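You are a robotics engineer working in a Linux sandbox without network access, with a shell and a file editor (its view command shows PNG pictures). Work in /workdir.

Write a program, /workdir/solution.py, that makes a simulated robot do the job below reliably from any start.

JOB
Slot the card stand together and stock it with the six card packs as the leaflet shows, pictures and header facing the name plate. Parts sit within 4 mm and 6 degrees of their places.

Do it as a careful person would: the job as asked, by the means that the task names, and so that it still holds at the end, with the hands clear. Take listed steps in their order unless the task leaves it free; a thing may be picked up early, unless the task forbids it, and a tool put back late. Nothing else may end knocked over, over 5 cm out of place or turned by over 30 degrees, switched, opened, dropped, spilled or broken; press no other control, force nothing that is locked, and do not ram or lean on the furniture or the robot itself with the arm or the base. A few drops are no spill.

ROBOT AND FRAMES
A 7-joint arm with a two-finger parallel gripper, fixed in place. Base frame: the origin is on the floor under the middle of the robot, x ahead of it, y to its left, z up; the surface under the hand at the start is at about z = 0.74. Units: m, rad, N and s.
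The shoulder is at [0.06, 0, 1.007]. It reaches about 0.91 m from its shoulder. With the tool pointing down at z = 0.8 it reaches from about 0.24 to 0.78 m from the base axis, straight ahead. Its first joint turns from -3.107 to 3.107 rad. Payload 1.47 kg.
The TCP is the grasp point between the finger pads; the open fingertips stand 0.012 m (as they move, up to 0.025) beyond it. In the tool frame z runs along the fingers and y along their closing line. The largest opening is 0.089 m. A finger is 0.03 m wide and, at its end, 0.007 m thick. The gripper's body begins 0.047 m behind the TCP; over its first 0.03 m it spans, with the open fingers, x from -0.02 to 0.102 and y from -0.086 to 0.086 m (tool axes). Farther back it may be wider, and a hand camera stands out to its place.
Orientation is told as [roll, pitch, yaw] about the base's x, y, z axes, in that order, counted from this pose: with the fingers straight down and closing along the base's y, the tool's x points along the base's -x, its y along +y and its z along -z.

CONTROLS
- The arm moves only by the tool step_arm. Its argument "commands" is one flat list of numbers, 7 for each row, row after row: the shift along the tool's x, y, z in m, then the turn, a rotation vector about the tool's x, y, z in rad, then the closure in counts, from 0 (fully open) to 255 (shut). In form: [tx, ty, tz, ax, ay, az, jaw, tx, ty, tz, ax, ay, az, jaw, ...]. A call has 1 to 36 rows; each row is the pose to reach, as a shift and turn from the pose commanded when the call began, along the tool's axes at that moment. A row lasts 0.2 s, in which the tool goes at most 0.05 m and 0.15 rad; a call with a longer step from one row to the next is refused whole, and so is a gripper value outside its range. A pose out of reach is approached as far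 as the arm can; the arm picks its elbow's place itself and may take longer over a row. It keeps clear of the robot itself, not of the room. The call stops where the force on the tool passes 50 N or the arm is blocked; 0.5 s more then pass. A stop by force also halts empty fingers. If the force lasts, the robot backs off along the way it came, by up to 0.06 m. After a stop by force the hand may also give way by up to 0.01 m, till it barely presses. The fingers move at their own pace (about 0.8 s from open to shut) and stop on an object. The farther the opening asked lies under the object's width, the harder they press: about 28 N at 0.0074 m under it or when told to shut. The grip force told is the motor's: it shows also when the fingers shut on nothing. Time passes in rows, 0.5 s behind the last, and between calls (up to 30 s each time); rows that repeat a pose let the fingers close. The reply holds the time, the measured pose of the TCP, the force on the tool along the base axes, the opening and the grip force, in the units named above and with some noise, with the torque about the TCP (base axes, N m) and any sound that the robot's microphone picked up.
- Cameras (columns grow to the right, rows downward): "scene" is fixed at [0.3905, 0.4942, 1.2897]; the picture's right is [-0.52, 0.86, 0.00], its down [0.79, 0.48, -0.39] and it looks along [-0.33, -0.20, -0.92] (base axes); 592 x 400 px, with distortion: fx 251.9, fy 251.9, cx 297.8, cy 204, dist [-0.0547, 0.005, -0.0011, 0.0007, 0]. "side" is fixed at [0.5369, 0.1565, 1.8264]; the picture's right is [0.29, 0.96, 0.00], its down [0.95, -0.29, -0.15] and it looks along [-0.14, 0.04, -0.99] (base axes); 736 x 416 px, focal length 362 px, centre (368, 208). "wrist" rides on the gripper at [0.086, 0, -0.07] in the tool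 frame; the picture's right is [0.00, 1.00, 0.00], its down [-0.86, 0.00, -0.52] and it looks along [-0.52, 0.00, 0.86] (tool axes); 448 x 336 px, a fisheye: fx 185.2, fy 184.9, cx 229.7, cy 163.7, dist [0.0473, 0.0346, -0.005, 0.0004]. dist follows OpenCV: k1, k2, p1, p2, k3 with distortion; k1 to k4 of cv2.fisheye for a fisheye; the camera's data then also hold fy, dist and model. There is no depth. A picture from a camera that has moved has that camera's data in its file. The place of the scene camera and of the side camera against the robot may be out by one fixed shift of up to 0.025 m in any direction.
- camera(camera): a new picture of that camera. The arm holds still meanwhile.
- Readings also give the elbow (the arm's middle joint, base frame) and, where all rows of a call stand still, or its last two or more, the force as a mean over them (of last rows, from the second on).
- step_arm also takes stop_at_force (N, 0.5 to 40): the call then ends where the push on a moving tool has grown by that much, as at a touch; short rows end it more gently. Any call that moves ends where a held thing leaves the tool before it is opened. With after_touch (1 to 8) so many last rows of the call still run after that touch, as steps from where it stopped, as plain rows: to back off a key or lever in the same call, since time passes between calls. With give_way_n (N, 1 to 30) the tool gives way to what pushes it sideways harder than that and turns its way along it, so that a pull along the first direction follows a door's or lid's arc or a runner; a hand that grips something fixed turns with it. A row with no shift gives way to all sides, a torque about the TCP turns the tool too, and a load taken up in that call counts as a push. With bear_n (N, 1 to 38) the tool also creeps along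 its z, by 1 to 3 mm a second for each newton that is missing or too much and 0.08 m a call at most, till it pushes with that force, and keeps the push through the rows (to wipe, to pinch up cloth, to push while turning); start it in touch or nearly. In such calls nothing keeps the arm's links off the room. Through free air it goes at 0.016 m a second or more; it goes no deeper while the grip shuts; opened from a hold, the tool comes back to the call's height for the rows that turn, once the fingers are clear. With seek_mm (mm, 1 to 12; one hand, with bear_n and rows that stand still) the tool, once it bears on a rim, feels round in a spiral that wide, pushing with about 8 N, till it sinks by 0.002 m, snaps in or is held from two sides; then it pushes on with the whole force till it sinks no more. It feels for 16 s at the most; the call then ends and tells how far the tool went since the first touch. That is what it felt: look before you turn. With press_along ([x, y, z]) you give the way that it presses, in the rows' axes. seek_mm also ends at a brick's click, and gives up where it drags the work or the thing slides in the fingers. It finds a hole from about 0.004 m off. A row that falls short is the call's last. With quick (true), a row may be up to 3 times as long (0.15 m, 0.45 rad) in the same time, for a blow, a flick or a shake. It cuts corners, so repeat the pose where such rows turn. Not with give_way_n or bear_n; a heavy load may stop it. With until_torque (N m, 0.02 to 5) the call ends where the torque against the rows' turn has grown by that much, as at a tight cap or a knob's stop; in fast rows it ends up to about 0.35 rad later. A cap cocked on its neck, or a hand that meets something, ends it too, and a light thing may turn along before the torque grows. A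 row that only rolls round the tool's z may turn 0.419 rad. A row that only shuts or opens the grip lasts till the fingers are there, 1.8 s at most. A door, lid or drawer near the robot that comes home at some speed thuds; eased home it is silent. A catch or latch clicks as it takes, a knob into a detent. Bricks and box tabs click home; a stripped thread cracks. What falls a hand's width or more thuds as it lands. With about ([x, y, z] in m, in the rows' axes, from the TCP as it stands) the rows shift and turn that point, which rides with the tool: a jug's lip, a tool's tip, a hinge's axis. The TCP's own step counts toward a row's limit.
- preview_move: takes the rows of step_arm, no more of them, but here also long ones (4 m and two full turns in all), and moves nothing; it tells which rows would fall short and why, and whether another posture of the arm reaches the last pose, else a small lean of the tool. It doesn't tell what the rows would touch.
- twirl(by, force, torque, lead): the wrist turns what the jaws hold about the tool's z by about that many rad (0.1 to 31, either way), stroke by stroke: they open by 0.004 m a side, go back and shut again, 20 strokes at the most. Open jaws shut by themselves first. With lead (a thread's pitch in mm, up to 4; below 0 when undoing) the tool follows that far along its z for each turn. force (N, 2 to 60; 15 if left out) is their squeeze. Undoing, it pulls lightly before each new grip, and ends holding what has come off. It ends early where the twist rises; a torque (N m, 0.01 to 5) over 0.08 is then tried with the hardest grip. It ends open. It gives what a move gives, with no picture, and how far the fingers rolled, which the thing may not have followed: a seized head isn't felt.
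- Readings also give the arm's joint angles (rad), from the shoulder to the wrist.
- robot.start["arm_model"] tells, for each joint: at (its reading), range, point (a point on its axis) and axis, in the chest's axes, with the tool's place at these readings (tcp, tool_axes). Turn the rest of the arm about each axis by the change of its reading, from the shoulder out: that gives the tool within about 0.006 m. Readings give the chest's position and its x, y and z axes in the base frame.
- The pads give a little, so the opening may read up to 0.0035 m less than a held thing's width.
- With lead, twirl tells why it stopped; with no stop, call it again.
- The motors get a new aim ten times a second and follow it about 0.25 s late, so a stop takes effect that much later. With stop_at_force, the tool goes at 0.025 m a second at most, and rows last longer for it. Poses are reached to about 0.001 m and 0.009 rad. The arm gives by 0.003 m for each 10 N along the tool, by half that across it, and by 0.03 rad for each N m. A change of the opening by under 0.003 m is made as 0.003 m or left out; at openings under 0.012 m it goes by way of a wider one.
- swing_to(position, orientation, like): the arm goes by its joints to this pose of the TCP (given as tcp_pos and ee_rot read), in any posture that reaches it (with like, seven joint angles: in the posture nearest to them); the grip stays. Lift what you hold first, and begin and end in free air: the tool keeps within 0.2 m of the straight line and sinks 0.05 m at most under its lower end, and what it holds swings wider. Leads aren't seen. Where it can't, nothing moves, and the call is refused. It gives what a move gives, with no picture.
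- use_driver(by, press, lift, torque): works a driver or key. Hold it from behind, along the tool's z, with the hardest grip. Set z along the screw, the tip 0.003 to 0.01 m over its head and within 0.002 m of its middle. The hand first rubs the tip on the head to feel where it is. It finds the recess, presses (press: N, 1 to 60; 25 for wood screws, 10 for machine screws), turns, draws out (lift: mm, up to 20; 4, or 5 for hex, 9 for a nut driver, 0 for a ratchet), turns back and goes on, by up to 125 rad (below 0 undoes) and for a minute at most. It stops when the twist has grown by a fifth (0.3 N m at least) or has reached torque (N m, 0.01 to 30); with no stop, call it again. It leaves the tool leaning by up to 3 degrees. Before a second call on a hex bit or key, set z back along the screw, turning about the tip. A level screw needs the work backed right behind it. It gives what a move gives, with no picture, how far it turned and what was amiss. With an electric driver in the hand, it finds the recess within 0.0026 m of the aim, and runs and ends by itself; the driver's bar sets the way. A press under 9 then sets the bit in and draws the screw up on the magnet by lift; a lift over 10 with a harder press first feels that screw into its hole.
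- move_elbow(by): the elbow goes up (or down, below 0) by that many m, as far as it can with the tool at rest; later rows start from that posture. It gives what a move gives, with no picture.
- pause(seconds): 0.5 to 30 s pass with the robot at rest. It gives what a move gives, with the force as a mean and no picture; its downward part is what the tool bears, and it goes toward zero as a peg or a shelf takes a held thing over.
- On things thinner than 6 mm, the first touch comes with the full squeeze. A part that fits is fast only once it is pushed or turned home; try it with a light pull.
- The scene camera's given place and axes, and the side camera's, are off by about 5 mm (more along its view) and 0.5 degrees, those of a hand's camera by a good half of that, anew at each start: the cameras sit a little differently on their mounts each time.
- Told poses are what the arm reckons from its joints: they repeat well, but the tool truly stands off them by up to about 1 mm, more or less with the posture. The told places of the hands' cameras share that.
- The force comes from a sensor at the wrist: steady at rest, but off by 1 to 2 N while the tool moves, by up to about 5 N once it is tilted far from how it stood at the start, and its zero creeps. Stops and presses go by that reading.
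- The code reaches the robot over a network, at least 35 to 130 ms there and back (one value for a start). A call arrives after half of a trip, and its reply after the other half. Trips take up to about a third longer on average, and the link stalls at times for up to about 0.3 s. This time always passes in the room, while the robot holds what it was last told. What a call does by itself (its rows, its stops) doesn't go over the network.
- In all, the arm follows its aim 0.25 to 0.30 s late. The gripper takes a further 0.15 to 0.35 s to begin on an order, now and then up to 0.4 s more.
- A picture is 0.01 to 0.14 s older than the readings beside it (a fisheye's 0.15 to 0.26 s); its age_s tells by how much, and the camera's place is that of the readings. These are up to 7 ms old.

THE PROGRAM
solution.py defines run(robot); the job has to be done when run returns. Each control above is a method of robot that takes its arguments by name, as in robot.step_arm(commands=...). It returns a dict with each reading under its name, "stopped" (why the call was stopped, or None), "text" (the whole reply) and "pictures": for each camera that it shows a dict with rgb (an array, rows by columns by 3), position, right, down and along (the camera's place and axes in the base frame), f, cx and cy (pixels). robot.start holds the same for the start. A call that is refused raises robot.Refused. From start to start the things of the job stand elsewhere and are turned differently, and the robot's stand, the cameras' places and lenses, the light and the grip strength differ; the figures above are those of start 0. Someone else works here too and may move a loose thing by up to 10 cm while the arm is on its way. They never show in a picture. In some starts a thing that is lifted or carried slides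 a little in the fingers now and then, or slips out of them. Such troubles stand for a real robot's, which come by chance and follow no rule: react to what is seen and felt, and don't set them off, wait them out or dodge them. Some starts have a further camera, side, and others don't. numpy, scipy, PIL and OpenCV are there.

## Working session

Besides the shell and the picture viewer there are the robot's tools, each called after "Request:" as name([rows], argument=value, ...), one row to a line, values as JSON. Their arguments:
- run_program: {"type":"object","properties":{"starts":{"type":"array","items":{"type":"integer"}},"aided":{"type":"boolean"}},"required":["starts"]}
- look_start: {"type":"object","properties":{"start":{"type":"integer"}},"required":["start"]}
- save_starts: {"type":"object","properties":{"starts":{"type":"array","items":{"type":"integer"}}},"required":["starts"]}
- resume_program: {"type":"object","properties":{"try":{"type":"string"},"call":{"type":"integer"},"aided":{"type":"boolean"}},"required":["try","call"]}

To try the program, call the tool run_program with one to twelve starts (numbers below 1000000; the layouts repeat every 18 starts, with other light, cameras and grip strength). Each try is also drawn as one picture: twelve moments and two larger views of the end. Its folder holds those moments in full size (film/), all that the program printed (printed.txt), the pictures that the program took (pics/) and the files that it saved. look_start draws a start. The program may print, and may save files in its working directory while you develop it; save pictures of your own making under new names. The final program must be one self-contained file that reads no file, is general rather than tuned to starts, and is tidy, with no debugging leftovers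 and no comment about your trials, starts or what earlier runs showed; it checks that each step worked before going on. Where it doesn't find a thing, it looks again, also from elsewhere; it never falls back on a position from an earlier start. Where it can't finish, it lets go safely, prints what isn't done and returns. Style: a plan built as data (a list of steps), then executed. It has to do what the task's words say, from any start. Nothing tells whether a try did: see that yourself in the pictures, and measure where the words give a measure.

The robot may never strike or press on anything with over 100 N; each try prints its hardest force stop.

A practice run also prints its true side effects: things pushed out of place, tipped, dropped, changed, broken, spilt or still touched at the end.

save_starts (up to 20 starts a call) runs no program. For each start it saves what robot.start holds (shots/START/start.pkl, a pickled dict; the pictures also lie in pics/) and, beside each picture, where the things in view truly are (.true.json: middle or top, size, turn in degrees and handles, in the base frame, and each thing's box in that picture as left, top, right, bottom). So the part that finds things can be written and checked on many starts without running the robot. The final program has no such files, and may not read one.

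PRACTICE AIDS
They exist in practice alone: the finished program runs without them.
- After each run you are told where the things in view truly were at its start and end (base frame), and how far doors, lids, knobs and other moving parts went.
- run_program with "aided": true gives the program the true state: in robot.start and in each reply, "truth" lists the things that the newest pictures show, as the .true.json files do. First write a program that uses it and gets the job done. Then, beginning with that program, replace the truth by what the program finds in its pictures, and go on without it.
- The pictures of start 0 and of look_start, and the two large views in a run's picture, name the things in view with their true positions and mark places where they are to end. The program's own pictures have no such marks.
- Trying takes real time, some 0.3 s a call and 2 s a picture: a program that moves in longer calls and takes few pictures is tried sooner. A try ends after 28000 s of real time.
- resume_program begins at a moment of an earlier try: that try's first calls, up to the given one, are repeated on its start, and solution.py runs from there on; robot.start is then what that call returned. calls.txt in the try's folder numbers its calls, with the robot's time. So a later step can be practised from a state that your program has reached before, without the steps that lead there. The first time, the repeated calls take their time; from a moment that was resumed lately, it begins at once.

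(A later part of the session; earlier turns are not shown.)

```bash
cd /workdir && cat src/a_geometry.py src/b_parts.py
```

```text
"""Slots the card stand together and stocks it with the six card packs."""
import functools
import itertools
from collections import namedtuple

import cv2
import numpy as np
from scipy.spatial.transform import Rotation

MM = 0.001
DEG = np.pi / 180
X, Y, Z = np.eye(3)


class Trouble(Exception):
    """Something did not go as it should."""


# ---------------------------------------------------------------- poses

def frame(rotation=np.eye(3), position=(0, 0, 0)):
    pose = np.eye(4)
    pose[:3, :3], pose[:3, 3] = rotation, position
    return pose


def shift(x=0.0, y=0.0, z=0.0):
    return frame(position=(x, y, z))


def turn(axis, angle):
    return frame(Rotation.from_rotvec(np.multiply(axis, angle)).as_matrix())


def flat(x, y, z, yaw):
    return shift(x, y, z) @ turn(Z, yaw)


def twist(step):
    return frame(Rotation.from_rotvec(step[3:]).as_matrix(), step[:3])


def untwist(pose):
    return np.r_[pose[:3, 3], Rotation.from_matrix(pose[:3, :3]).as_rotvec()]


def inverse(pose):
    return frame(pose[:3, :3].T, -pose[:3, :3].T @ pose[:3, 3])


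def apply(pose, points):
    return np.asarray(points) @ pose[:3, :3].T + pose[:3, 3]


def unit(vectors):
    return vectors / (np.linalg.norm(vectors, axis=-1, keepdims=True) + 1e-12)


def yaw_of(pose):
    return np.arctan2(pose[1, 0], pose[0, 0])


def lean_of(tools):
    return np.arccos(np.clip(-tools[..., 2, 2], -1, 1))


def wrap(angle):
    return (angle + np.pi) % (2 * np.pi) - np.pi


def apart(a, b):
    """Distance and angle between two poses."""
    step = untwist(inverse(a) @ b)
    return np.linalg.norm(step[:3]), np.linalg.norm(step[3:])


# ---------------------------------------------------------------- shapes

EDGE_SPACING = 1.25 * MM


def box(x, y, z):
    """A box from its spans in mm, as its middle and half size in m."""
    spans = np.array([x, y, z], float) * MM
    return np.array([spans.mean(1), np.ptp(spans, axis=1) / 2])


def oblong(u, v):
    return [(u[0], v[0]), (u[1], v[0]), (u[1], v[1]), (u[0], v[1])]


def prism(outline, axis, span, only=None):
    """Edges of an anticlockwise outline (mm) drawn out along an axis.

    An edge is its two ends and, for each of its faces, the normal and the way across.
    """
    w, u, v = np.roll(np.eye(3), -axis, axis=0)
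    ring = [(a * u + b * v) * MM for a, b in outline]
    low, high = (w * s * MM for s in span)
    edges = []
    for k, here in enumerate(ring):
        before, after = ring[k - 1], ring[(k + 1) % len(ring)]
        out, last = unit(np.cross(after - here, w)), unit(np.cross(here - before, w))
        depth = -out * min(np.ptp(np.array(ring) @ out), 0.03)
        edges.append((here + high, after + high, w, depth, out, low - high))
        edges.append((here + low, after + low, -w, depth, out, high - low))
        if np.cross(last, out) @ w > 0.5:
            edges.append((here + low, here + high, last, before - here, out, after - here))
    return [e for e in edges if only is None or only((e[0] + e[1]) / 2 / MM)]


def mark(outline, axis, level, facing):
    """Edges of an outline drawn on a face."""
    edges = prism(outline, axis, (level, level))
    normal = np.eye(3)[axis] * facing
    return [(a, b, normal, across, normal, -unit(across)) for a, b, n, across, _, _ in edges if n[axis] > 0.5]


class Shape:
    """A thing's edges, as points to look for in pictures, and the boxes that it fills."""

    def __init__(self, edges, boxes):
        self.boxes = np.array(boxes)
        rows, order = [], []
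        for a, b, *faces in edges:
            half = max(0, int((np.linalg.norm(b - a) / 2 - 1.2 * MM) / EDGE_SPACING))
            order += range(-half, half + 1)
            rows += [[(a + b) / 2 + unit(b - a) * k * EDGE_SPACING, unit(b - a), *faces] for k in range(-half, half + 1)]
        rows = np.array(rows).reshape(-1, 6, 3)
        self.points, self.tangents, self.order = rows[:, 0], rows[:, 1], np.array(order, int)
        self.normals, self.across = rows[:, [2, 4]], rows[:, [3, 5]]


class Body:
    """A thing with a pose, which may ride on another."""

    def __init__(self, name, shape, pose, parent=None):
        self.name, self.shape, self.local, self.parent = name, shape, pose, parent

    @property
    def pose(self):
        return self.local if self.parent is None else self.parent.pose @ self.local

    def put(self, pose, parent=None):
        self.parent = parent
        self.local = pose if parent is None else inverse(parent.pose) @ pose

    def chain(self):
        return [self] + (self.parent.chain() if self.parent else [])

# ---------------------------------------------------------------- the robot

SHOULDER = np.array([0.06, 0.0, 1.007])
DOWN = frame(np.diag([-1.0, 1.0, -1.0]))
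CAMERA = shift(0.0863, 0, -0.0687) @ turn(Y, -31.18 * DEG) @ turn(Z, 90 * DEG)
FULL_OPENING = 0.0889


def fingertip(width):
    """How far the fingertips stand beyond the TCP at an opening."""
    return np.sqrt(0.055 ** 2 - (width / 2 - 0.009) ** 2) - 0.0299


@functools.lru_cache(maxsize=64)
def hand_boxes(width):
    """The hand in the tool frame: each finger from its pad up, then body and wrist, and last the camera."""
    half, tip = width / 2 / MM, fingertip(width) / MM
    boxes = []
    for side in (1, -1):
        for wide, y, z in ((15.5, (0, 7), (39, 0)), (9, (7, 13.5), (39, 9.5)), (15.5, (0, 18), (52, 38)),
                           (13, (0, 35), (72, 51))):
            boxes.append(box((-wide, wide), (side * (half + y[0]), side * (half + y[1])), (tip - z[0], tip - z[1])))
        boxes.append(box((-8, 8), (side * 30, side * (52 + 0.78 * half)), (-85, -33 - 0.3 * half)))
    return np.array(boxes + [box((-27, 27), (-52, 52), (-90, -45)), box((-36, 36), (-52, 52), (-150, -90)),
                             box((-58, -30), (-22, 22), (-123, -81)), box((-52, 52), (-52, 52), (-290, -150)),
                             box((70, 113), (-14, 14), (-102, -62)), box((30, 80), (-7, 7), (-135, -88))])


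def reach_left(tool):
    """How much farther the arm could stretch at this pose."""
    axis = tool[..., :3, 2]
    wrist = tool[..., :3, 3] - 0.247 * axis - SHOULDER
    return 0.6488 - np.hypot((wrist * axis).sum(-1), np.linalg.norm(np.cross(wrist, axis), axis=-1) - 0.076)


WRIST_BOXES = np.array([box((-62, 125), (-70, 70), (-60, 55))])
FOREARM_BOXES = np.array([box((-330, 0), (-65, 65), (-62, 62))])
UPPER_ARM, FOREARM = 0.2977, 0.3512


def arm_links(tool):
    """Pose and boxes of the wrist and of the forearm, with the elbow up."""
    axis = tool[:3, 2]
    top = tool[:3, 3] - 0.247 * axis - SHOULDER
    outward = top
    for _ in range(3):
        across = unit(outward - axis * (outward @ axis))
        wrist = top - 0.076 * across
        span, sideways = np.linalg.norm(wrist), unit(np.cross(Z, wrist))
        bend = np.arccos(min(1, (FOREARM ** 2 + span ** 2 - UPPER_ARM ** 2) / (2 * FOREARM * span)))
        forearm, outward = (unit(wrist) * np.cos(a) + np.cross(sideways, unit(wrist)) * np.sin(a) for a in (bend, bend + 0.22))
    return [(frame(np.array([across, np.cross(axis, across), axis]).T, SHOULDER + wrist), WRIST_BOXES),
            (frame(np.array([forearm, sideways, np.cross(forearm, sideways)]).T, SHOULDER + wrist), FOREARM_BOXES)]


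# ---------------------------------------------------------------- the kit (mm)

TABLE, MAT = 0.740, 0.746
PLY = (-2.5, 2.5)
SLOT_ROWS = (-52.5, -17.5, 17.5, 52.5)
STEP_TOPS = (42, 76, 110, 144)


def notch(middle, mouth, floor):
    """A slot with a chamfered mouth, as it is met going anticlockwise round a panel."""
    way = np.sign(floor - mouth)
    half = [(4.7, mouth), (3.2, mouth + 3 * way), (3.2, floor)]
    return [(middle - way * w, v) for w, v in half] + [(middle + way * w, v) for w, v in half[::-1]]


def side_shape(inward):
    outline = [(-65, 11.5), (-55, 11.5), (-55, 0), (55, 0), (55, 11.5), (65, 11.5)]
    boxes, edges = [box(PLY, (-55, 55), (0, 12))], []
    for row, top in zip(SLOT_ROWS[::-1], STEP_TOPS[::-1]):
        outline += [(min(row + 13.1, 65), top), *notch(row, top, top - 16), (max(row - 12.4, -65), top)]
        boxes.append(box(PLY, (row - 12.4, 65), (max(top - 34, 11.5), top)))
        if top > STEP_TOPS[0]:
            boxes.append(box(PLY, (row - 17, row), (top - 34, top - 17)))
            ledge = sorted((2.5 * inward, 9.5 * inward)), (row - 28.5, row - 6.5), (top - 64, top - 59)
            boxes.append(box(*ledge))
            edges += prism(oblong(*ledge[:2]), 2, ledge[2], lambda at: abs(at[0]) > 4 and at[2] > top - 60)
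    return Shape(edges + prism(outline, 0, PLY), boxes)


def panel_shape(height, depth, arch=0):
    top = [(80 * np.cos(a), height + arch * np.sin(a)) for a in np.linspace(0, np.pi, 15)] if arch else []
    outline = [(-98, 0), *notch(-85, 0, depth), *notch(85, 0, depth), (98, 0), (98, height), *top, (-98, height)]
    boxes = [box((-98, 98), PLY, (0, height))]
    boxes += [box((-x, x), PLY, (height, z - 0.3)) for x, z in top[1:7]]
    return Shape(prism([(z, x) for x, z in outline[::-1]], 1, PLY), boxes)


def block_shape(*blocks, marks=(), only=None):
    edges = [edge for x, y, z in blocks for edge in prism(oblong(x, y), 2, z, only)]
    return Shape(edges + list(marks), [box(*block) for block in blocks])


PLINTH = block_shape(((-105, 105), (-75, 75), (-18, 0)), only=lambda at: at[2] > -5 and at[1] > -70,
                     marks=[edge for x in (-85, 85) for edge in mark(oblong((x - 3.2, x + 3.2), (-56, 56)), 2, 0, 1)])
LEFT_SIDE, RIGHT_SIDE = side_shape(1), side_shape(-1)
LOW_RAIL, TALL_RAIL, HEADER = panel_shape(38, 12.5), panel_shape(72, 46.5), panel_shape(100, 46.5, arch=25)
DIVIDER = (-2, 2), (-14.4, 14.4), (4, 53)
SHELF = block_shape(((-81, 81), (-14.4, 14.4), (0, 4)), DIVIDER)
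PACK_BLOCK = (-38, 38), (-10, 10), (-38, 38)
PACK = block_shape(PACK_BLOCK)
RACK = block_shape(((-60, 60), (-14, 264), (0, 18)), only=lambda at: at[2] > 10)
LEAFLET = block_shape(((-211, 211), (0, 303), (-4, 0)))

SHAPES = {"left side": LEFT_SIDE, "right side": RIGHT_SIDE, "low rail": LOW_RAIL, "tall rail": TALL_RAIL, "header": HEADER,
          "shelf": SHELF, "rose pack": PACK, "sunflower pack": PACK, "strawberry pack": PACK, "plinth": PLINTH, "rack": RACK}

# The panels as they are packed, in the frame of the rack, whose origin lies on the mat under the first slot.
RACK_SLOTS = [(name, flat(0, y * MM, 0.006, yaw * DEG)) for name, y, yaw in (
    ("low rail", 0, 0), ("tall rail", 45, 0), ("tall rail", 90, 0),
    ("left side", 140, -90), ("right side", 195, -90), ("header", 250, 0))]

# The bench, in a frame on the middle of the mat: mat, table and the bounds of the working space.
BENCH = block_shape(((-389, 389), (-284, 284), (-6, 0)), ((-670, 620), (-300, 590), (-50, -6)),
                    ((650, 700), (-900, 900), (0, 900)), only=lambda at: at[2] > -1 and at[0] < 400)
MAT_SIZE = 2 * BENCH.boxes[0, 1, :2]
LEAFLET_PLACE = shift(0, 0.088, 0.004) @ turn(X, 60 * DEG)
```

```bash
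cd /workdir && cat src/c_camera.py src/d_finder.py
```

```text
# ---------------------------------------------------------------- pictures

LENS_CIRCLE = 222
EDGE_NOISE = 0.8
PROFILE_STEP = 0.25


class Picture:
    """A picture in linear light, with its lens, the hand that took it and the camera's mount on that hand."""

    def __init__(self, data, mount, width):
        self.rgb = data["rgb"].astype(np.float32) ** 2 / 255
        axes = np.array([data["right"], data["down"], data["along"]]).T
        told = frame(Rotation.from_matrix(axes).as_matrix(), data["position"])
        self.hand, self.mount, self.width = Body("hand", None, told @ inverse(CAMERA)), mount, width
        self.focal = np.array([data["f"], data.get("fy", data["f"])])
        self.centre = np.array([data["cx"], data["cy"]])
        self.dist = data.get("dist", np.zeros(5))
        self.fisheye = data.get("model") == "fisheye"

    @property
    def pose(self):
        return self.hand.pose @ self.mount.local

    def pixels(self, local):
        """Pixels of points given in the camera's frame."""
        k = self.dist
        if self.fisheye:
            off = np.hypot(local[..., 0], local[..., 1]) + 1e-12
            angle = np.arctan2(off, local[..., 2])
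            a2 = angle * angle
            plane = local[..., :2] * (angle * (1 + a2 * (k[0] + a2 * (k[1] + a2 * (k[2] + a2 * k[3])))) / off)[..., None]
        else:
            plane = local[..., :2] / np.maximum(local[..., 2:], 1e-3)
            r2 = np.minimum((plane * plane).sum(-1, keepdims=True), 4)
            plane = plane * (1 + r2 * (k[0] + r2 * k[1]))
        return plane * self.focal + self.centre

    def project(self, points):
        return self.pixels(apply(inverse(self.pose), points))

    def inside(self, pixels, margin=3):
        height, width = self.rgb.shape[:2]
        ok = (pixels > margin).all(-1) & (pixels[..., 0] < width - 1 - margin) & (pixels[..., 1] < height - 1 - margin)
        return ok & (np.linalg.norm(pixels - self.centre, axis=-1) < LENS_CIRCLE - margin) if self.fisheye else ok


def sample(image, pixels, method=cv2.INTER_LINEAR):
    grid = pixels.astype(np.float32).reshape(-1, pixels.shape[-2], 2)
    values = cv2.remap(image, grid, None, method)
    return values.reshape(pixels.shape[:-1] + image.shape[2:])


def hidden(eye, points, pose, boxes, grow=0.0):
    """Which points lie behind one of the boxes, seen from the eye."""
    back = inverse(pose)
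    start = apply(back, points)
    way = apply(back, eye) - start
    way = np.where(np.abs(way) < 1e-9, 1e-9, way)[:, None]
    middle = (boxes[:, 0] - start[:, None]) / way
    half = (boxes[:, 1] + grow) / np.abs(way)
    return (np.maximum((middle - half).max(-1), 0) < np.minimum((middle + half).min(-1), 1)).any(-1)


def give(x=0.0, y=0.0, z=0.0, roll=0.0, pitch=0.0, yaw=0.0):
    """How far a pose may be off, along and about its own axes, in mm and degrees."""
    return np.r_[np.array([x, y, z]) * MM, np.array([roll, pitch, yaw]) * DEG] + 1e-7


def clear_edges(picture, body, things):
    """The edge points of a body that the picture shows well: their places on the body, pixels and normals."""
    shape, pose, eye = body.shape, body.pose, picture.pose[:3, 3]
    to_camera = inverse(picture.pose) @ pose
    pixels = picture.pixels(apply(to_camera, shape.points))
    along = picture.pixels(apply(to_camera, shape.points + EDGE_SPACING * shape.tangents)) - pixels
    stride = np.ceil(2.2 / np.linalg.norm(along, axis=1).clip(1e-3)).astype(int)
    index = np.flatnonzero(picture.inside(pixels, 6) & (stride < 12) & (shape.order % stride == 0))
    points, normals = shape.points[index], unit(along)[:, ::-1] * (1, -1)
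    facing = np.einsum("nkj,nj->nk", shape.normals[index], apply(inverse(pose), eye) - points) > 0
    spread = picture.pixels(apply(to_camera, points[:, None] + shape.across[index])) - pixels[index, None]
    spread = np.abs(np.einsum("nkj,nj->nk", spread, normals[index])) * facing
    index = index[(spread >= 2.4).any(1) & ~((spread > 0.35) & (spread < 2.4)).any(1)]
    raised = apply(pose, shape.points + 0.3 * MM * shape.normals.sum(1))
    index = index[~hidden(eye, raised[index], pose, shape.boxes)]
    blockers = [(other.pose, other.shape.boxes, MM) for other in things if other is not body and other.shape is not BENCH]
    for other_pose, boxes, grow in [(picture.hand.pose, hand_boxes(picture.width)[:-2], 2 * MM), *blockers]:
        if len(index):
            index = index[~hidden(eye, raised[index] + 0.004 * unit(eye - raised[index]), other_pose, boxes, grow)]
    return shape.points[index], pixels[index], normals[index]


def edge_profiles(picture, pixels, normals, reach):
    """How strong a colour step there is at each offset from the pixels, along their normals."""
    count = int(reach / PROFILE_STEP) + 3
    lines = pixels[:, None] + PROFILE_STEP * np.arange(-count, count + 1)[:, None] * normals[:, None]
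    sideways = (normals[:, ::-1] * (1, -1))[:, None]
    colours = sum(sample(picture.rgb, lines + k * sideways, cv2.INTER_CUBIC) for k in (-1, 0, 1)) / 3
    slope = colours[:, 6:] - colours[:, :-6]
    grey = slope.mean(-1, keepdims=True)
    level = 1.6 * cv2.blur(colours.mean(-1), (21, 1))[:, 3:-3].clip(0) + 4
    return np.sqrt(grey[..., 0] ** 2 + 1.5 * ((slope - grey) ** 2).sum(-1)) / level


def nearest_edges(profiles):
    """The likeliest edge in each profile: its offset and its strength."""
    left, middle, right = profiles[:, :-2], profiles[:, 1:-1], profiles[:, 2:]
    at = PROFILE_STEP * (np.arange(middle.shape[1]) - middle.shape[1] // 2)
    rank = np.sqrt(middle) * np.exp(-(at / at[-1]) ** 2) * ((middle >= left) & (middle > right))
    rows, best = np.arange(len(profiles)), rank.argmax(1)
    left, middle, right = left[rows, best], middle[rows, best], right[rows, best]
    fine = 0.5 * (left - right) / np.minimum(left - 2 * middle + right, -1e-6)
    return at[best] + PROFILE_STEP * fine.clip(-0.8, 0.8), middle * (rank[rows, best] > 0)


def edge_slopes(picture, body, points, normals, movers):
    """The pixels of edge points, and how far each goes along its normal with each shift and turn of each mover."""
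    back = inverse(picture.pose)
    local = apply(back @ body.pose, points)
    pixels = picture.pixels(local)
    slope = ((picture.pixels(local[:, None] + 1e-5 * np.eye(3)) - pixels[:, None]) * normals[:, None]).sum(-1) / 1e-5
    rows = np.zeros((len(points), len(movers), 6))
    links = [(link, back @ link.pose, 1) for link in body.chain()]
    for link, pose, sign in [*links, (picture.hand, back @ picture.hand.pose, -1), (picture.mount, np.eye(4), -1)]:
        if link in movers:
            both = np.hstack([slope @ pose[:3, :3], np.cross(local - pose[:3, 3], slope) @ pose[:3, :3]])
            rows[:, movers.index(link)] += sign * both
    return pixels, rows


def search(profiles, offsets, slopes):
    """The move, in units of its give, that brings the most points onto edges; found by narrowing samples."""
    random = np.random.default_rng(0)
    spread = np.percentile(np.linalg.norm(slopes, axis=1), 80)
    tries, size = np.vstack([np.zeros(6), 1.2 * random.normal(size=(900, 6))]), 1.0
    while True:
        blur = int(0.3 * size * spread / PROFILE_STEP)
        table = cv2.dilate(profiles / (profiles + 0.1), np.ones((1, 2 * blur + 1)))
        at = ((offsets + tries @ slopes.T) / PROFILE_STEP + table.shape[1] / 2).astype(int).clip(0, table.shape[1] - 1)
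        best = tries[np.argsort(0.15 * (tries ** 2).sum(1) - table[np.arange(len(table)), at].sum(1))[:20]]
        if size * spread < 0.7:
            return best[0]
        size *= 0.4
        tries = np.vstack([best, np.repeat(best, 20, axis=0) + size * random.normal(size=(400, 6))])


def fit(pictures, bodies, things, free):
    """Moves what is free, each within its give, till the bodies' edges lie on the edges in the pictures.

    Gives, for each body, the share and the number of its visible edge points that were found.
    """
    movers, sigma = list(free), np.array(list(free.values()))
    total = np.zeros_like(sigma)

    def visible():
        sights = [(picture, body, *clear_edges(picture, body, things)) for picture in pictures for body in bodies]
        return [sight for sight in sights if len(sight[2])]

    def advance(step):
        total[:] += step
        for mover, part in zip(movers, step * sigma):
            mover.local = mover.local @ twist(part)

    sights = visible()
    if sights and movers:
        slopes = np.vstack([edge_slopes(p, body, points, normals, movers)[1] for p, body, points, _, normals in sights]) * sigma
        spread = np.linalg.norm(slopes, axis=2)
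        reach = min(3 * np.percentile(np.linalg.norm(spread, axis=1), 99) + 2, 40)
        profiles = np.vstack([edge_profiles(p, pixels, normals, reach) for p, _, _, pixels, normals in sights])
        step = np.zeros_like(sigma)
        for k in np.flatnonzero(spread.max(0) > 1):
            mine = spread[:, k] > 1e-3
            step[k] = search(profiles[mine], np.einsum("nmj,mj->n", slopes[mine], step), slopes[mine, k])
        advance(step)
    for reach in (3, 2, 1.75)[:3 if movers else 1]:
        matches, found = [], {body: np.zeros(2) for body in bodies}
        for picture, body, points, pixels, normals in visible():
            offset, strength = nearest_edges(edge_profiles(picture, pixels, normals, reach))
            weight = np.clip((strength - 0.035) / 0.1, 0, 1)
            found[body] += ((weight > 0.1) & (np.abs(offset) < 1)).sum(), len(points)
            matches.append((picture, body, points, pixels + offset[:, None] * normals, normals, weight))
        for scale in np.geomspace(reach / 2, reach / 4.5, 3 if movers else 0):
            matrix, vector = np.eye(total.size), -total.ravel()
            for picture, body, points, target, normals, weight in matches:
                pixels, rows = edge_slopes(picture, body, points, normals, movers)
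                rows, miss = (rows * sigma).reshape(len(points), -1), ((target - pixels) * normals).sum(1)
                trust = weight / (1 + (miss / scale) ** 2) ** 2 / EDGE_NOISE ** 2
                matrix += rows.T @ (rows * trust[:, None])
                vector += rows.T @ (trust * miss)
            advance(np.linalg.solve(matrix, vector).reshape(total.shape))
    return {body: (hits / max(count, 1), int(hits)) for body, (hits, count) in found.items()}


# ---------------------------------------------------------------- finding things

GROUND = np.stack(np.meshgrid(np.arange(-1.2, 1.3, 0.006), np.arange(-1.2, 1.2, 0.006), MAT), axis=-1)[:, :, 0]


def white_of(pictures):
    """The colour of white things, from the brightest pixels that are not burnt out."""
    colours = np.vstack([picture.rgb[::4, ::4].reshape(-1, 3) for picture in pictures])
    colours = colours[colours.max(1) < 235]
    return np.median(colours[colours.min(1) > np.percentile(colours.min(1), 85)], axis=0)


def blue_ground(picture):
    """Which points of the ground the picture shows in the mat's blue."""
    pixels = picture.project(GROUND)
    red, green, blue = np.moveaxis(sample(cv2.blur(picture.rgb, (3, 3)), pixels) / white_of([picture]), -1, 0)
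    mask = picture.inside(pixels) & (blue > 1.55 * red + 0.01) & (blue > 1.2 * green)
    return cv2.morphologyEx(mask.astype(np.uint8), cv2.MORPH_OPEN, np.ones((4, 4))) > 0


def mat_frame(points):
    """The frame on the middle of the mat, with y away from the robot, or None if these points do not span it."""
    fits = []
    for yaw in np.arange(0, 360, 0.25) * DEG:
        low, high = np.percentile(points[::3] @ turn(Z, yaw)[:3, :2], (0.2, 99.8), axis=0)
        if high[0] - low[0] > high[1] - low[1] and low[1] + high[1] > 0:
            fits.append((np.prod(high - low), yaw, low, high))
    _, yaw, low, high = min(fits)
    if (np.abs(high - low - MAT_SIZE) < (0.03, 0.06)).all():
        return turn(Z, yaw) @ shift((low[0] + high[0]) / 2, low[1] + MAT_SIZE[1] / 2, MAT)
    return None
```

```bash
cd /workdir && cat src/e_room.py src/f_grips.py src/g_arm.py src/h_plan.py
```

```text
# ---------------------------------------------------------------- room for the hand

class Room:
    """The boxes that the hand has to keep clear of."""

    def __init__(self, bodies):
        self.bodies = bodies
        self.axes = np.array([body.pose[:3, :3] for body in bodies for _ in body.shape.boxes])
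        self.middles = np.concatenate([apply(body.pose, body.shape.boxes[:, 0]) for body in bodies])
        self.halves = np.concatenate([body.shape.boxes[:, 1] for body in bodies])

    def gap(self, pose, boxes, enough=0.03):
        """The least distance between these boxes and the room; below zero where they overlap."""
        spans = self.middles - apply(pose, boxes[:, 0])[:, None]
        outside = np.maximum(np.abs(np.einsum("nmj,mjk->nmk", spans, self.axes)) - self.halves, 0)
        mine, theirs = np.nonzero(np.linalg.norm(outside, axis=2) - np.linalg.norm(boxes[:, 1], axis=1)[:, None] < enough)
        if not len(mine):
            return enough
        other = np.einsum("ji,pjk->pki", pose[:3, :3], self.axes[theirs])
        own = np.broadcast_to(np.eye(3), other.shape)
        axes = np.concatenate([own, other, np.cross(own[:, :, None], other[:, None]).reshape(-1, 9, 3)], axis=1)
        length = np.linalg.norm(axes, axis=2)
        distance = np.abs(np.einsum("paj,pj->pa", axes, spans[mine, theirs] @ pose[:3, :3]))
        distance -= np.einsum("paj,pj->pa", np.abs(axes), boxes[mine, 1])
        distance -= np.einsum("pak,pk->pa", np.abs(np.einsum("paj,pkj->pak", axes, other)), self.halves[theirs])
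        return min(enough, np.where(length > 0.05, distance / (length + 1e-9), -1).max(1).min())

    def arm_gap(self, tool):
        """The same for the wrist and the forearm, less an allowance for the elbow's swing."""
        return min(self.gap(pose, boxes, 0.04) for pose, boxes in arm_links(tool)) - 0.01


def to_polar(tool):
    """A tool pose as radius, bearing and height, its lean and its spin, the last two as the arm sees them."""
    x, y, _ = tool[:3, 3] - SHOULDER
    bearing = np.arctan2(y, x)
    rotation = turn(Z, -bearing) @ tool @ DOWN
    axis = np.cross(Z, rotation[:3, 2])
    lean = unit(axis) * np.arctan2(np.linalg.norm(axis), rotation[2, 2])
    spin = wrap(yaw_of(turn(lean, -1) @ rotation) - np.pi)
    return np.array([np.hypot(x, y), bearing, tool[2, 3], lean[0], lean[1], spin])


def from_polar(polar):
    radius, bearing, height, lean_x, lean_y, spin = polar
    return flat(SHOULDER[0], 0, height, bearing) @ shift(radius) @ turn((lean_x, lean_y, 0), 1) @ turn(Z, spin + np.pi) @ DOWN


def within_reach(polar, spare=0.01):
    """The pose, drawn in towards the shoulder as far as the arm needs."""
    polar = np.array(polar)
    while reach_left(from_polar(polar)) < spare and polar[0] > 0.3:
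        polar[0] -= 0.003
    return from_polar(polar)


def line(start, end, stride=0.02):
    """Poses along the straight way from one pose to another."""
    distance, angle = apart(start, end)
    count = int(max(distance / stride, angle / (4 * stride))) + 1
    step = untwist(inverse(start) @ end)
    return [start @ twist(step * k / count) for k in range(1, count + 1)]


def strain(tools):
    """How awkward poses are for the arm: leaning, stretched out, folded up or at the end of the wrist's turn."""
    spans = (tools[..., :3, 3] - SHOULDER) * (1, 1, 0)
    outward, across, along = unit(spans), tools[..., :3, 0], tools[..., :3, 2]
    lean = lean_of(tools)
    spin = np.abs(np.arctan2(np.cross(outward, across)[..., 2], (outward * across).sum(-1)))
    room_behind = np.linalg.norm(spans, axis=-1) - 0.35 * (outward * along).sum(-1)
    spare = reach_left(tools)
    cost = (lean / (45 * DEG)) ** 2 + 2 * np.clip(1 - spare / 0.015, 0, 1) + 2 * np.clip((spin / DEG - 160) / 12, 0, 1)
    cost = cost + 30 * np.clip(0.4 - room_behind, 0, None) * np.clip(lean / (20 * DEG), 0, 1) ** 2
    return np.where((lean > 66 * DEG) | (spare < MM) | (across[..., 2] < -0.6), np.inf, cost)


def vantage(eye, target, spins=range(-150, 151, 30)):
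    """The easiest tool pose from which the camera looks from about this place at the target."""
    along = unit(np.subtract(target, eye))
    poses = []
    for spin in spins:
        inward = -turn(Z, np.arctan2(eye[1], eye[0] - SHOULDER[0]) + spin * DEG)[:3, 0]
        down = unit(inward - along * (inward @ along))
        wanted = frame(np.array([np.cross(down, along), down, along]).T, eye) @ inverse(CAMERA)
        pose = within_reach(to_polar(wanted), 0.015)
        poses.append((strain(pose) + 15 * apart(pose, wanted)[0] + abs(spin) / 300, spin, pose))
    return min(poses)[2]


def arch_over(start, end, height, spin_from):
    """Three legs: up to a height, across round the shoulder, and down. The wrist stays within its turn."""
    first, last = to_polar(start), to_polar(end)
    first[5] = spin_from
    spare = min(0.01, reach_left(start), reach_left(end)) - 1e-4
    corners = [first, first.copy(), last.copy(), last]
    corners[1][2], corners[2][2] = max(height, first[2]), max(height, last[2])
    legs = []
    for a, b in zip(corners, corners[1:]):
        count = int(np.linalg.norm((b - a) * (1, 0.65, 1, 0.25, 0.25, 0.18)) / 0.015 + 0.95)
        legs.append([within_reach(a + (b - a) * k / count, spare) for k in range(1, count + 1)])
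    return legs


def lowest(pose, boxes):
    return (apply(pose, boxes[:, 0])[:, 2] - boxes[:, 1] @ np.abs(pose[2, :3])).min()


def route(room, load, start, end, spin_from, floor):
    """The lowest way above a floor that keeps the load, boxes with their seats on the tool, clear of the room."""
    def gap(tool):
        return min(room.arm_gap(tool), *(room.gap(tool @ seat, boxes) for seat, boxes in load))

    needs = min(gap(start), 0.003) - 1.5 * MM, 0.025, min(gap(end), 0.003) - 1.5 * MM
    hang = max(tool[2, 3] - lowest(tool @ seat, boxes) for tool in (start, end) for seat, boxes in load)
    for height in np.arange(max(floor + hang, min(start[2, 3], end[2, 3])), 1.3, 0.015):
        legs = arch_over(start, end, height, spin_from)
        if all(gap(pose) >= needs[k] for k in (1, 0, 2) for pose in legs[k]):
            return legs
    raise Trouble("there is no free way")


# ---------------------------------------------------------------- grips

PAD = np.array([(x, 0, z) for x in np.arange(-14.5, 15) for z in np.arange(-29.5, 0)]) * MM
QUARTERS = [turn(Y, k * 90 * DEG) for k in range(4)]
HALF_TURN = turn(Z, np.pi)


def grips(block, axis, anchor, tilts, depths, offsets=(0,), cost=0.0, copies=(np.eye(4),)):
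    """Grips that close on a block along an axis, leaning about that axis, with the tips a depth past an anchor.

    A grip is the tool's pose in the thing's frame, the width between the pads and a cost, which
    grows as the pads touch less of the block.
    """
    middle, half = box(*block)
    closing, width = np.eye(3)[axis], 2 * half[axis]
    found = []
    for tilt, side, depth, offset in itertools.product(tilts, (1, -1), depths, offsets):
        along = turn(closing, tilt * DEG)[:3, :3] @ -Z
        axes = np.array([np.cross(side * closing, along), side * closing, along]).T
        tips = frame(axes, np.multiply(anchor, MM)) @ shift(offset * MM, 0, depth * MM)
        touching = PAD[(np.abs(apply(tips, PAD) - middle) < half).all(1)]
        if len(touching) >= 45 and touching.std(0).sum() > 6 * MM:
            weakness = 25 / np.sqrt(len(touching)) + abs(offset) / 20
            found += [(copy @ tips @ shift(z=-fingertip(width)), width, cost + weakness) for copy in copies]
    return found


def panel_grips(height):
    return grips(((-98, 98), PLY, (0, height)), 1, (0, 0, height), range(-30, 31, 10), (14, 19))


TILTS = (-62, -55, -45, -35, -25, -15, 0, 15, 25, 35, 45, 55, 62)
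SIDE_GRIPS = grips((PLY, (5, 65), (11.5, 110)), 0, (0, 19, 110), (-10, 0, 10), (18,))
GRIPS = {
    LEFT_SIDE: SIDE_GRIPS,
    RIGHT_SIDE: SIDE_GRIPS,
    LOW_RAIL: panel_grips(38),
    TALL_RAIL: panel_grips(72),
    HEADER: panel_grips(125),
    SHELF: (grips(DIVIDER, 0, (0, 0, 53), TILTS, (4, 9, 15, 25), (-12, -6, 0, 6, 12))
            + grips(DIVIDER, 0, (0, 0, 30), (-120, -90, -60, -45, 45, 60, 90, 120), (0, 8), cost=1)
            + grips(DIVIDER, 1, (0, 0, 45), TILTS, (4, 10, 20), (-10, 0, 10))),
    PACK: (grips(PACK_BLOCK, 0, (0, 0, 38), TILTS, (7, 12, 20), (-10, -5, 0, 5, 10), copies=QUARTERS)
           + grips(PACK_BLOCK, 0, (0, 0, 0), (-135, -120, -105, -90, -75, -60, -45, 45, 60, 75, 90, 105, 120, 135),
                   (-4, 0, 6), cost=1, copies=QUARTERS[:2])
           + grips(PACK_BLOCK, 1, (0, 0, 38), TILTS, (15, 28), (-15, 0, 15), copies=QUARTERS)),
}
GRIPS = {shape: [np.array(column) for column in zip(*rows)] for shape, rows in GRIPS.items()}

# How a thing can rest on the mat, best first.
RESTS = {
    SHELF: [np.eye(4)],
    PACK: [shift(z=0.038), *(shift(z=0.010) @ turn(X, a * DEG) for a in (-90, 90)),
           *(shift(z=0.038) @ QUARTERS[k] for k in (1, 3))],
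}


def opening(width, tight=False):
    """How wide the fingers open to take a thing of this width, or to let it go in a tight place."""
    return min(FULL_OPENING, width + (0.004 if tight and width > 0.012 else 0.012 if tight else 0.016))


class Spot:
    """A pose where a thing rests or is to rest, and what each grip costs there.

    way lists the offsets, in the base frame, by which the thing comes down to it;
    back is the side from which the camera sees little of it.
    """

    def __init__(self, room, shape, pose, way=(0.03 * Z,), taking=False, back=np.zeros(3)):
        self.room, self.shape, self.pose, self.way, self.taking = room, shape, pose, way, taking
        self.itself = Room([Body("", shape, pose)])
        self.tools = pose @ GRIPS[shape][0]
        self.guess = np.maximum(strain(self.tools), strain(shift(*way[0]) @ self.tools))
        self.guess += np.maximum(self.tools[:, :3, 0] @ back, 0)
        self.known = {}

    def cost(self, grip):
        if grip not in self.known:
            self.known[grip] = self.guess[grip] + self.tightness(grip)
        return self.known[grip]

    def tightness(self, grip):
        tool, width = self.tools[grip], GRIPS[self.shape][1][grip]
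        hand = hand_boxes(opening(width) if self.taking else max(width, opening(0.005, True)))
        if self.itself.gap(tool, hand_boxes(opening(width, True))) < 1.5 * MM:
            return np.inf
        least = np.inf
        for pose in [tool, *(tool @ shift(z=-back) for back in (0.012, 0.025, 0.045)), *(shift(*w) @ tool for w in self.way)]:
            least = min(least, self.room.gap(pose, hand, 0.008))
            if least < (1.5 if self.taking else 0.4) * MM:
                return np.inf
        if min(self.room.arm_gap(tool @ shift(z=-back)) for back in (0, 0.045)) < 0.003:
            return np.inf
        return 3 * (1 - least / 0.008) ** 2


def best_grip(start, goals):
    """The cheapest grip that suits a spot and one of the goals: its cost, its number and that goal."""
    guesses = GRIPS[start.shape][2] + start.guess + np.array([goal.guess for goal in goals])
    best = (np.inf, None, None)
    for k, grip in zip(*np.unravel_index(np.argsort(guesses, axis=None), guesses.shape)):
        if guesses[k, grip] >= best[0]:
            break
        if np.isfinite(start.cost(grip)):
            cost = GRIPS[start.shape][2][grip] + start.cost(grip) + goals[k].cost(grip)
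            if cost < best[0]:
                best = (cost, grip, goals[k])
    return best


def stopovers(room, shape, bench):
    """Free places on the mat to set a thing down for a new grip: a spot to put it on and one to take it from."""
    probe = np.array([box((-25, 25), (-25, 25), (12, 100))])
    places = [bench @ shift(x, y) for x in np.arange(-0.34, 0.35, 0.015) for y in np.arange(-0.24, 0.15, 0.015)]
    loose = Room([body for body in room.bodies if body.shape is not BENCH])

    def merit(place):
        radius = np.linalg.norm((place[:3, 3] - SHOULDER)[:2])
        return loose.gap(place, probe, 0.06) - 0.35 * max(0, abs(radius - 0.56) - 0.08) - 0.01 * abs(radius - 0.56)

    def on_mat(pose):
        middle, half = shape.boxes[0]
        seen = inverse(bench) @ pose
        return (np.abs(apply(seen, middle)[:2]) + np.abs(seen[:2, :3]) @ half < MAT_SIZE / 2 - 0.005).all()

    places, stops = sorted(places, key=merit, reverse=True)[:250], []
    for rest, yaw in itertools.product(RESTS.get(shape, ()), range(0, 360, 30)):
        chosen = []
        for pose in (place @ turn(Z, yaw * DEG) @ rest for place in places):
            if all(np.linalg.norm((pose - other)[:3, 3]) > 0.07 for other in chosen):
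                chosen += [pose] if on_mat(pose) and loose.gap(pose, shape.boxes) > 0.015 else []
            if len(chosen) == 4:
                break
        stops += [(Spot(room, shape, pose), Spot(room, shape, pose, taking=True)) for pose in chosen]
    return stops


def plan_grip(start, goals, stops, direct=True):
    """The first grip and goal of the cheapest way to one of the goals, with as few stopovers as will do."""
    best = best_grip(start, goals) if direct else (np.inf, None, None)
    if best[0] < 7.5:
        return best[1:]
    stops, onward = stops(), {goal: 0.0 for goal in goals}
    for _ in range(3):
        last, onward = onward, {}
        for put, take in stops:
            if put not in last:
                cost, _, goal = best_grip(take, list(last))
                if goal:
                    onward[put] = last[goal] + cost
        ways = [(cost + onward[put], grip, put) for put in onward for cost, grip, _ in [best_grip(start, [put])]]
        best = min([best, *ways], key=lambda way: way[0])
        if best[2] or not onward:
            break
    return best[1:]


# ---------------------------------------------------------------- the arm

class Arm:
    """Moves the tool and keeps track of where it was told to be (aim) and where it is (tool)."""

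    def __init__(self, robot):
        self.robot, self.reading = robot, robot.start
        self.jaw, self.correction = 0.0, np.eye(4)
        self.aim = self.tool

    @property
    def told(self):
        return frame(Rotation.from_euler("xyz", self.reading["ee_rot"]).as_matrix(), self.reading["tcp_pos"]) @ DOWN

    @property
    def tool(self):
        return self.correction @ self.told

    @property
    def width(self):
        return self.reading["width"]

    @property
    def spin(self):
        """The wrist's spin as in to_polar, but counted on past half a turn where the last joint is."""
        joint = -self.reading["joint angles"][6]
        return joint + wrap(to_polar(self.aim)[5] - joint)

    def correct(self, tool):
        """Takes note of where the tool truly is."""
        self.aim = tool @ inverse(self.tool) @ self.aim
        self.correction = tool @ inverse(self.told)

    def send(self, poses, **options):
        """One call. Gives why it stopped, or None."""
        back = inverse(self.aim)
        rows = [float(value) for pose in poses for value in (*untwist(back @ pose), self.jaw)]
        self.reading = self.robot.step_arm(commands=rows, **options)
        distance, angle = apart(self.tool, poses[-1])
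        stopped = self.reading["stopped"] or ("it fell short" if distance > 0.005 or angle > 0.04 else None)
        if not stopped:
            self.aim = poses[-1]
        elif "stop_at_force" in options:
            way = untwist(back @ poses[-1])
            self.aim = self.aim @ twist(way * ((back @ self.tool)[:3, 3] @ way[:3]) / (way[:3] @ way[:3]))
        if stopped and ("stop_at_force" not in options or apart(self.aim, self.tool)[0] > 0.003):
            self.aim = self.tool
        if stopped and "left the tool" in stopped:
            raise Trouble("it slipped out of the fingers")
        return stopped

    def follow(self, poses, speed):
        """Goes through the poses, easing in and out, at most at this speed in m/s."""
        poses = [self.aim, *poses]
        steps = [untwist(inverse(a) @ b) for a, b in zip(poses, poses[1:])]
        marks = np.cumsum([0] + [max(np.linalg.norm(s[:3]), 0.2 * np.linalg.norm(s[3:]), 1e-6) for s in steps])
        stride, at, k, rows = 0.0, 0.0, 0, []
        while at < marks[-1]:
            stride = min(0.2 * speed, 0.028, stride + 0.006, 0.003 + np.sqrt(0.01 * (marks[-1] - at)))
            at = min(at + stride, marks[-1])
            k = min(np.searchsorted(marks, at, "right"), len(steps)) - 1
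            rows.append(poses[k] @ twist(steps[k] * (at - marks[k]) / (marks[k + 1] - marks[k])))
        rows.append(poses[-1])
        for first in range(0, len(rows), 36):
            stopped = self.send(rows[first:first + 36])
            if stopped:
                raise Trouble(f"a move stopped: {stopped}")
        self.aim = self.aim @ twist(0.3 * untwist(inverse(self.aim) @ self.tool))

    def move(self, pose, speed=0.06):
        self.follow([pose], speed)

    def feel(self, pose, force, speed=0.025):
        """Goes straight to the pose unless it meets this force; tells whether it did."""
        poses = line(self.aim, pose, 0.2 * speed)
        return any(self.send(poses[first:first + 36], stop_at_force=force) for first in range(0, len(poses), 36))

    def open_to(self, width):
        self.jaw = float(np.clip(255 * (1 - width / FULL_OPENING), 0, 255))
        self.send([self.aim] * 2)

    def raise_elbow(self):
        if abs(self.reading["joint angles"][2]) > 0.5:
            self.reading = self.robot.move_elbow(by=0.3)

    def unwind(self):
        """Swings back into the plain posture, high above the bench, if the shoulder has wound itself up."""
        if abs(self.reading["joint angles"][2]) > 1.4:
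            polar, spin = to_polar(self.aim), np.clip(self.spin, -2.5, 2.5)
            self.follow(arch_over(self.aim, self.aim, 1.1, self.spin)[0] or [self.aim], 0.14)
            pose = from_polar((0.45, polar[1], 1.12, 0, 0, spin))
            angles = Rotation.from_matrix((pose @ DOWN)[:3, :3]).as_euler("xyz")
            self.reading = self.robot.swing_to(position=pose[:3, 3].tolist(), orientation=angles.tolist(),
                                               like=[float(polar[1]), -0.1, 0, 1.7, 0, 1.5, float(-spin)])
            self.correction, self.aim = np.eye(4), pose

    def look(self, mount):
        return Picture(self.robot.camera(camera="wrist")["pictures"]["wrist"], mount, self.width)


# ---------------------------------------------------------------- the plan

# place: in mm from the middle of the plinth's top, with the name plate towards -y.
# aim: how far from that place to steer. way: where the part pauses on its way down, from the aim.
Step = namedtuple("Step", "part place aim way reversible")
TIERS = (("rose", 35, 74), ("sunflower", 0, 40), ("strawberry", -35, 6))
PLAN = [
    Step("left side", (-85, 0, -11), (0, 0, 0), ((0, 0, 22),), False),
    Step("right side", (85, 0, -11), (0, 0, 0), ((0, 0, 22),), False),
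    Step("low rail", (0, -52.5, 2.7), (0, 0, 0), ((0, 0, 39),), True),
    Step("tall rail", (0, -17.5, 2.7), (0, 0, 0), ((0, 0, 73),), True),
    Step("tall rail", (0, 17.5, 36.7), (0, 0, 0), ((0, 0, 73),), True),
    Step("header", (0, 52.5, 70.7), (0, 0, 0), ((0, 0, 73),), False),
    *(Step("shelf", (0, y, z), (0, 0.8, 0), ((0, -5, 70), (0, -5, 44), (0, 0, 42)), True) for _, y, z in TIERS),
    *(Step(f"{kind} pack", (42 * side, y, z + 42), (1.5 * side, 0, 3.5), ((0, 0, 62),), False)
      for kind, y, z in TIERS for side in (-1, 1)),
]
```

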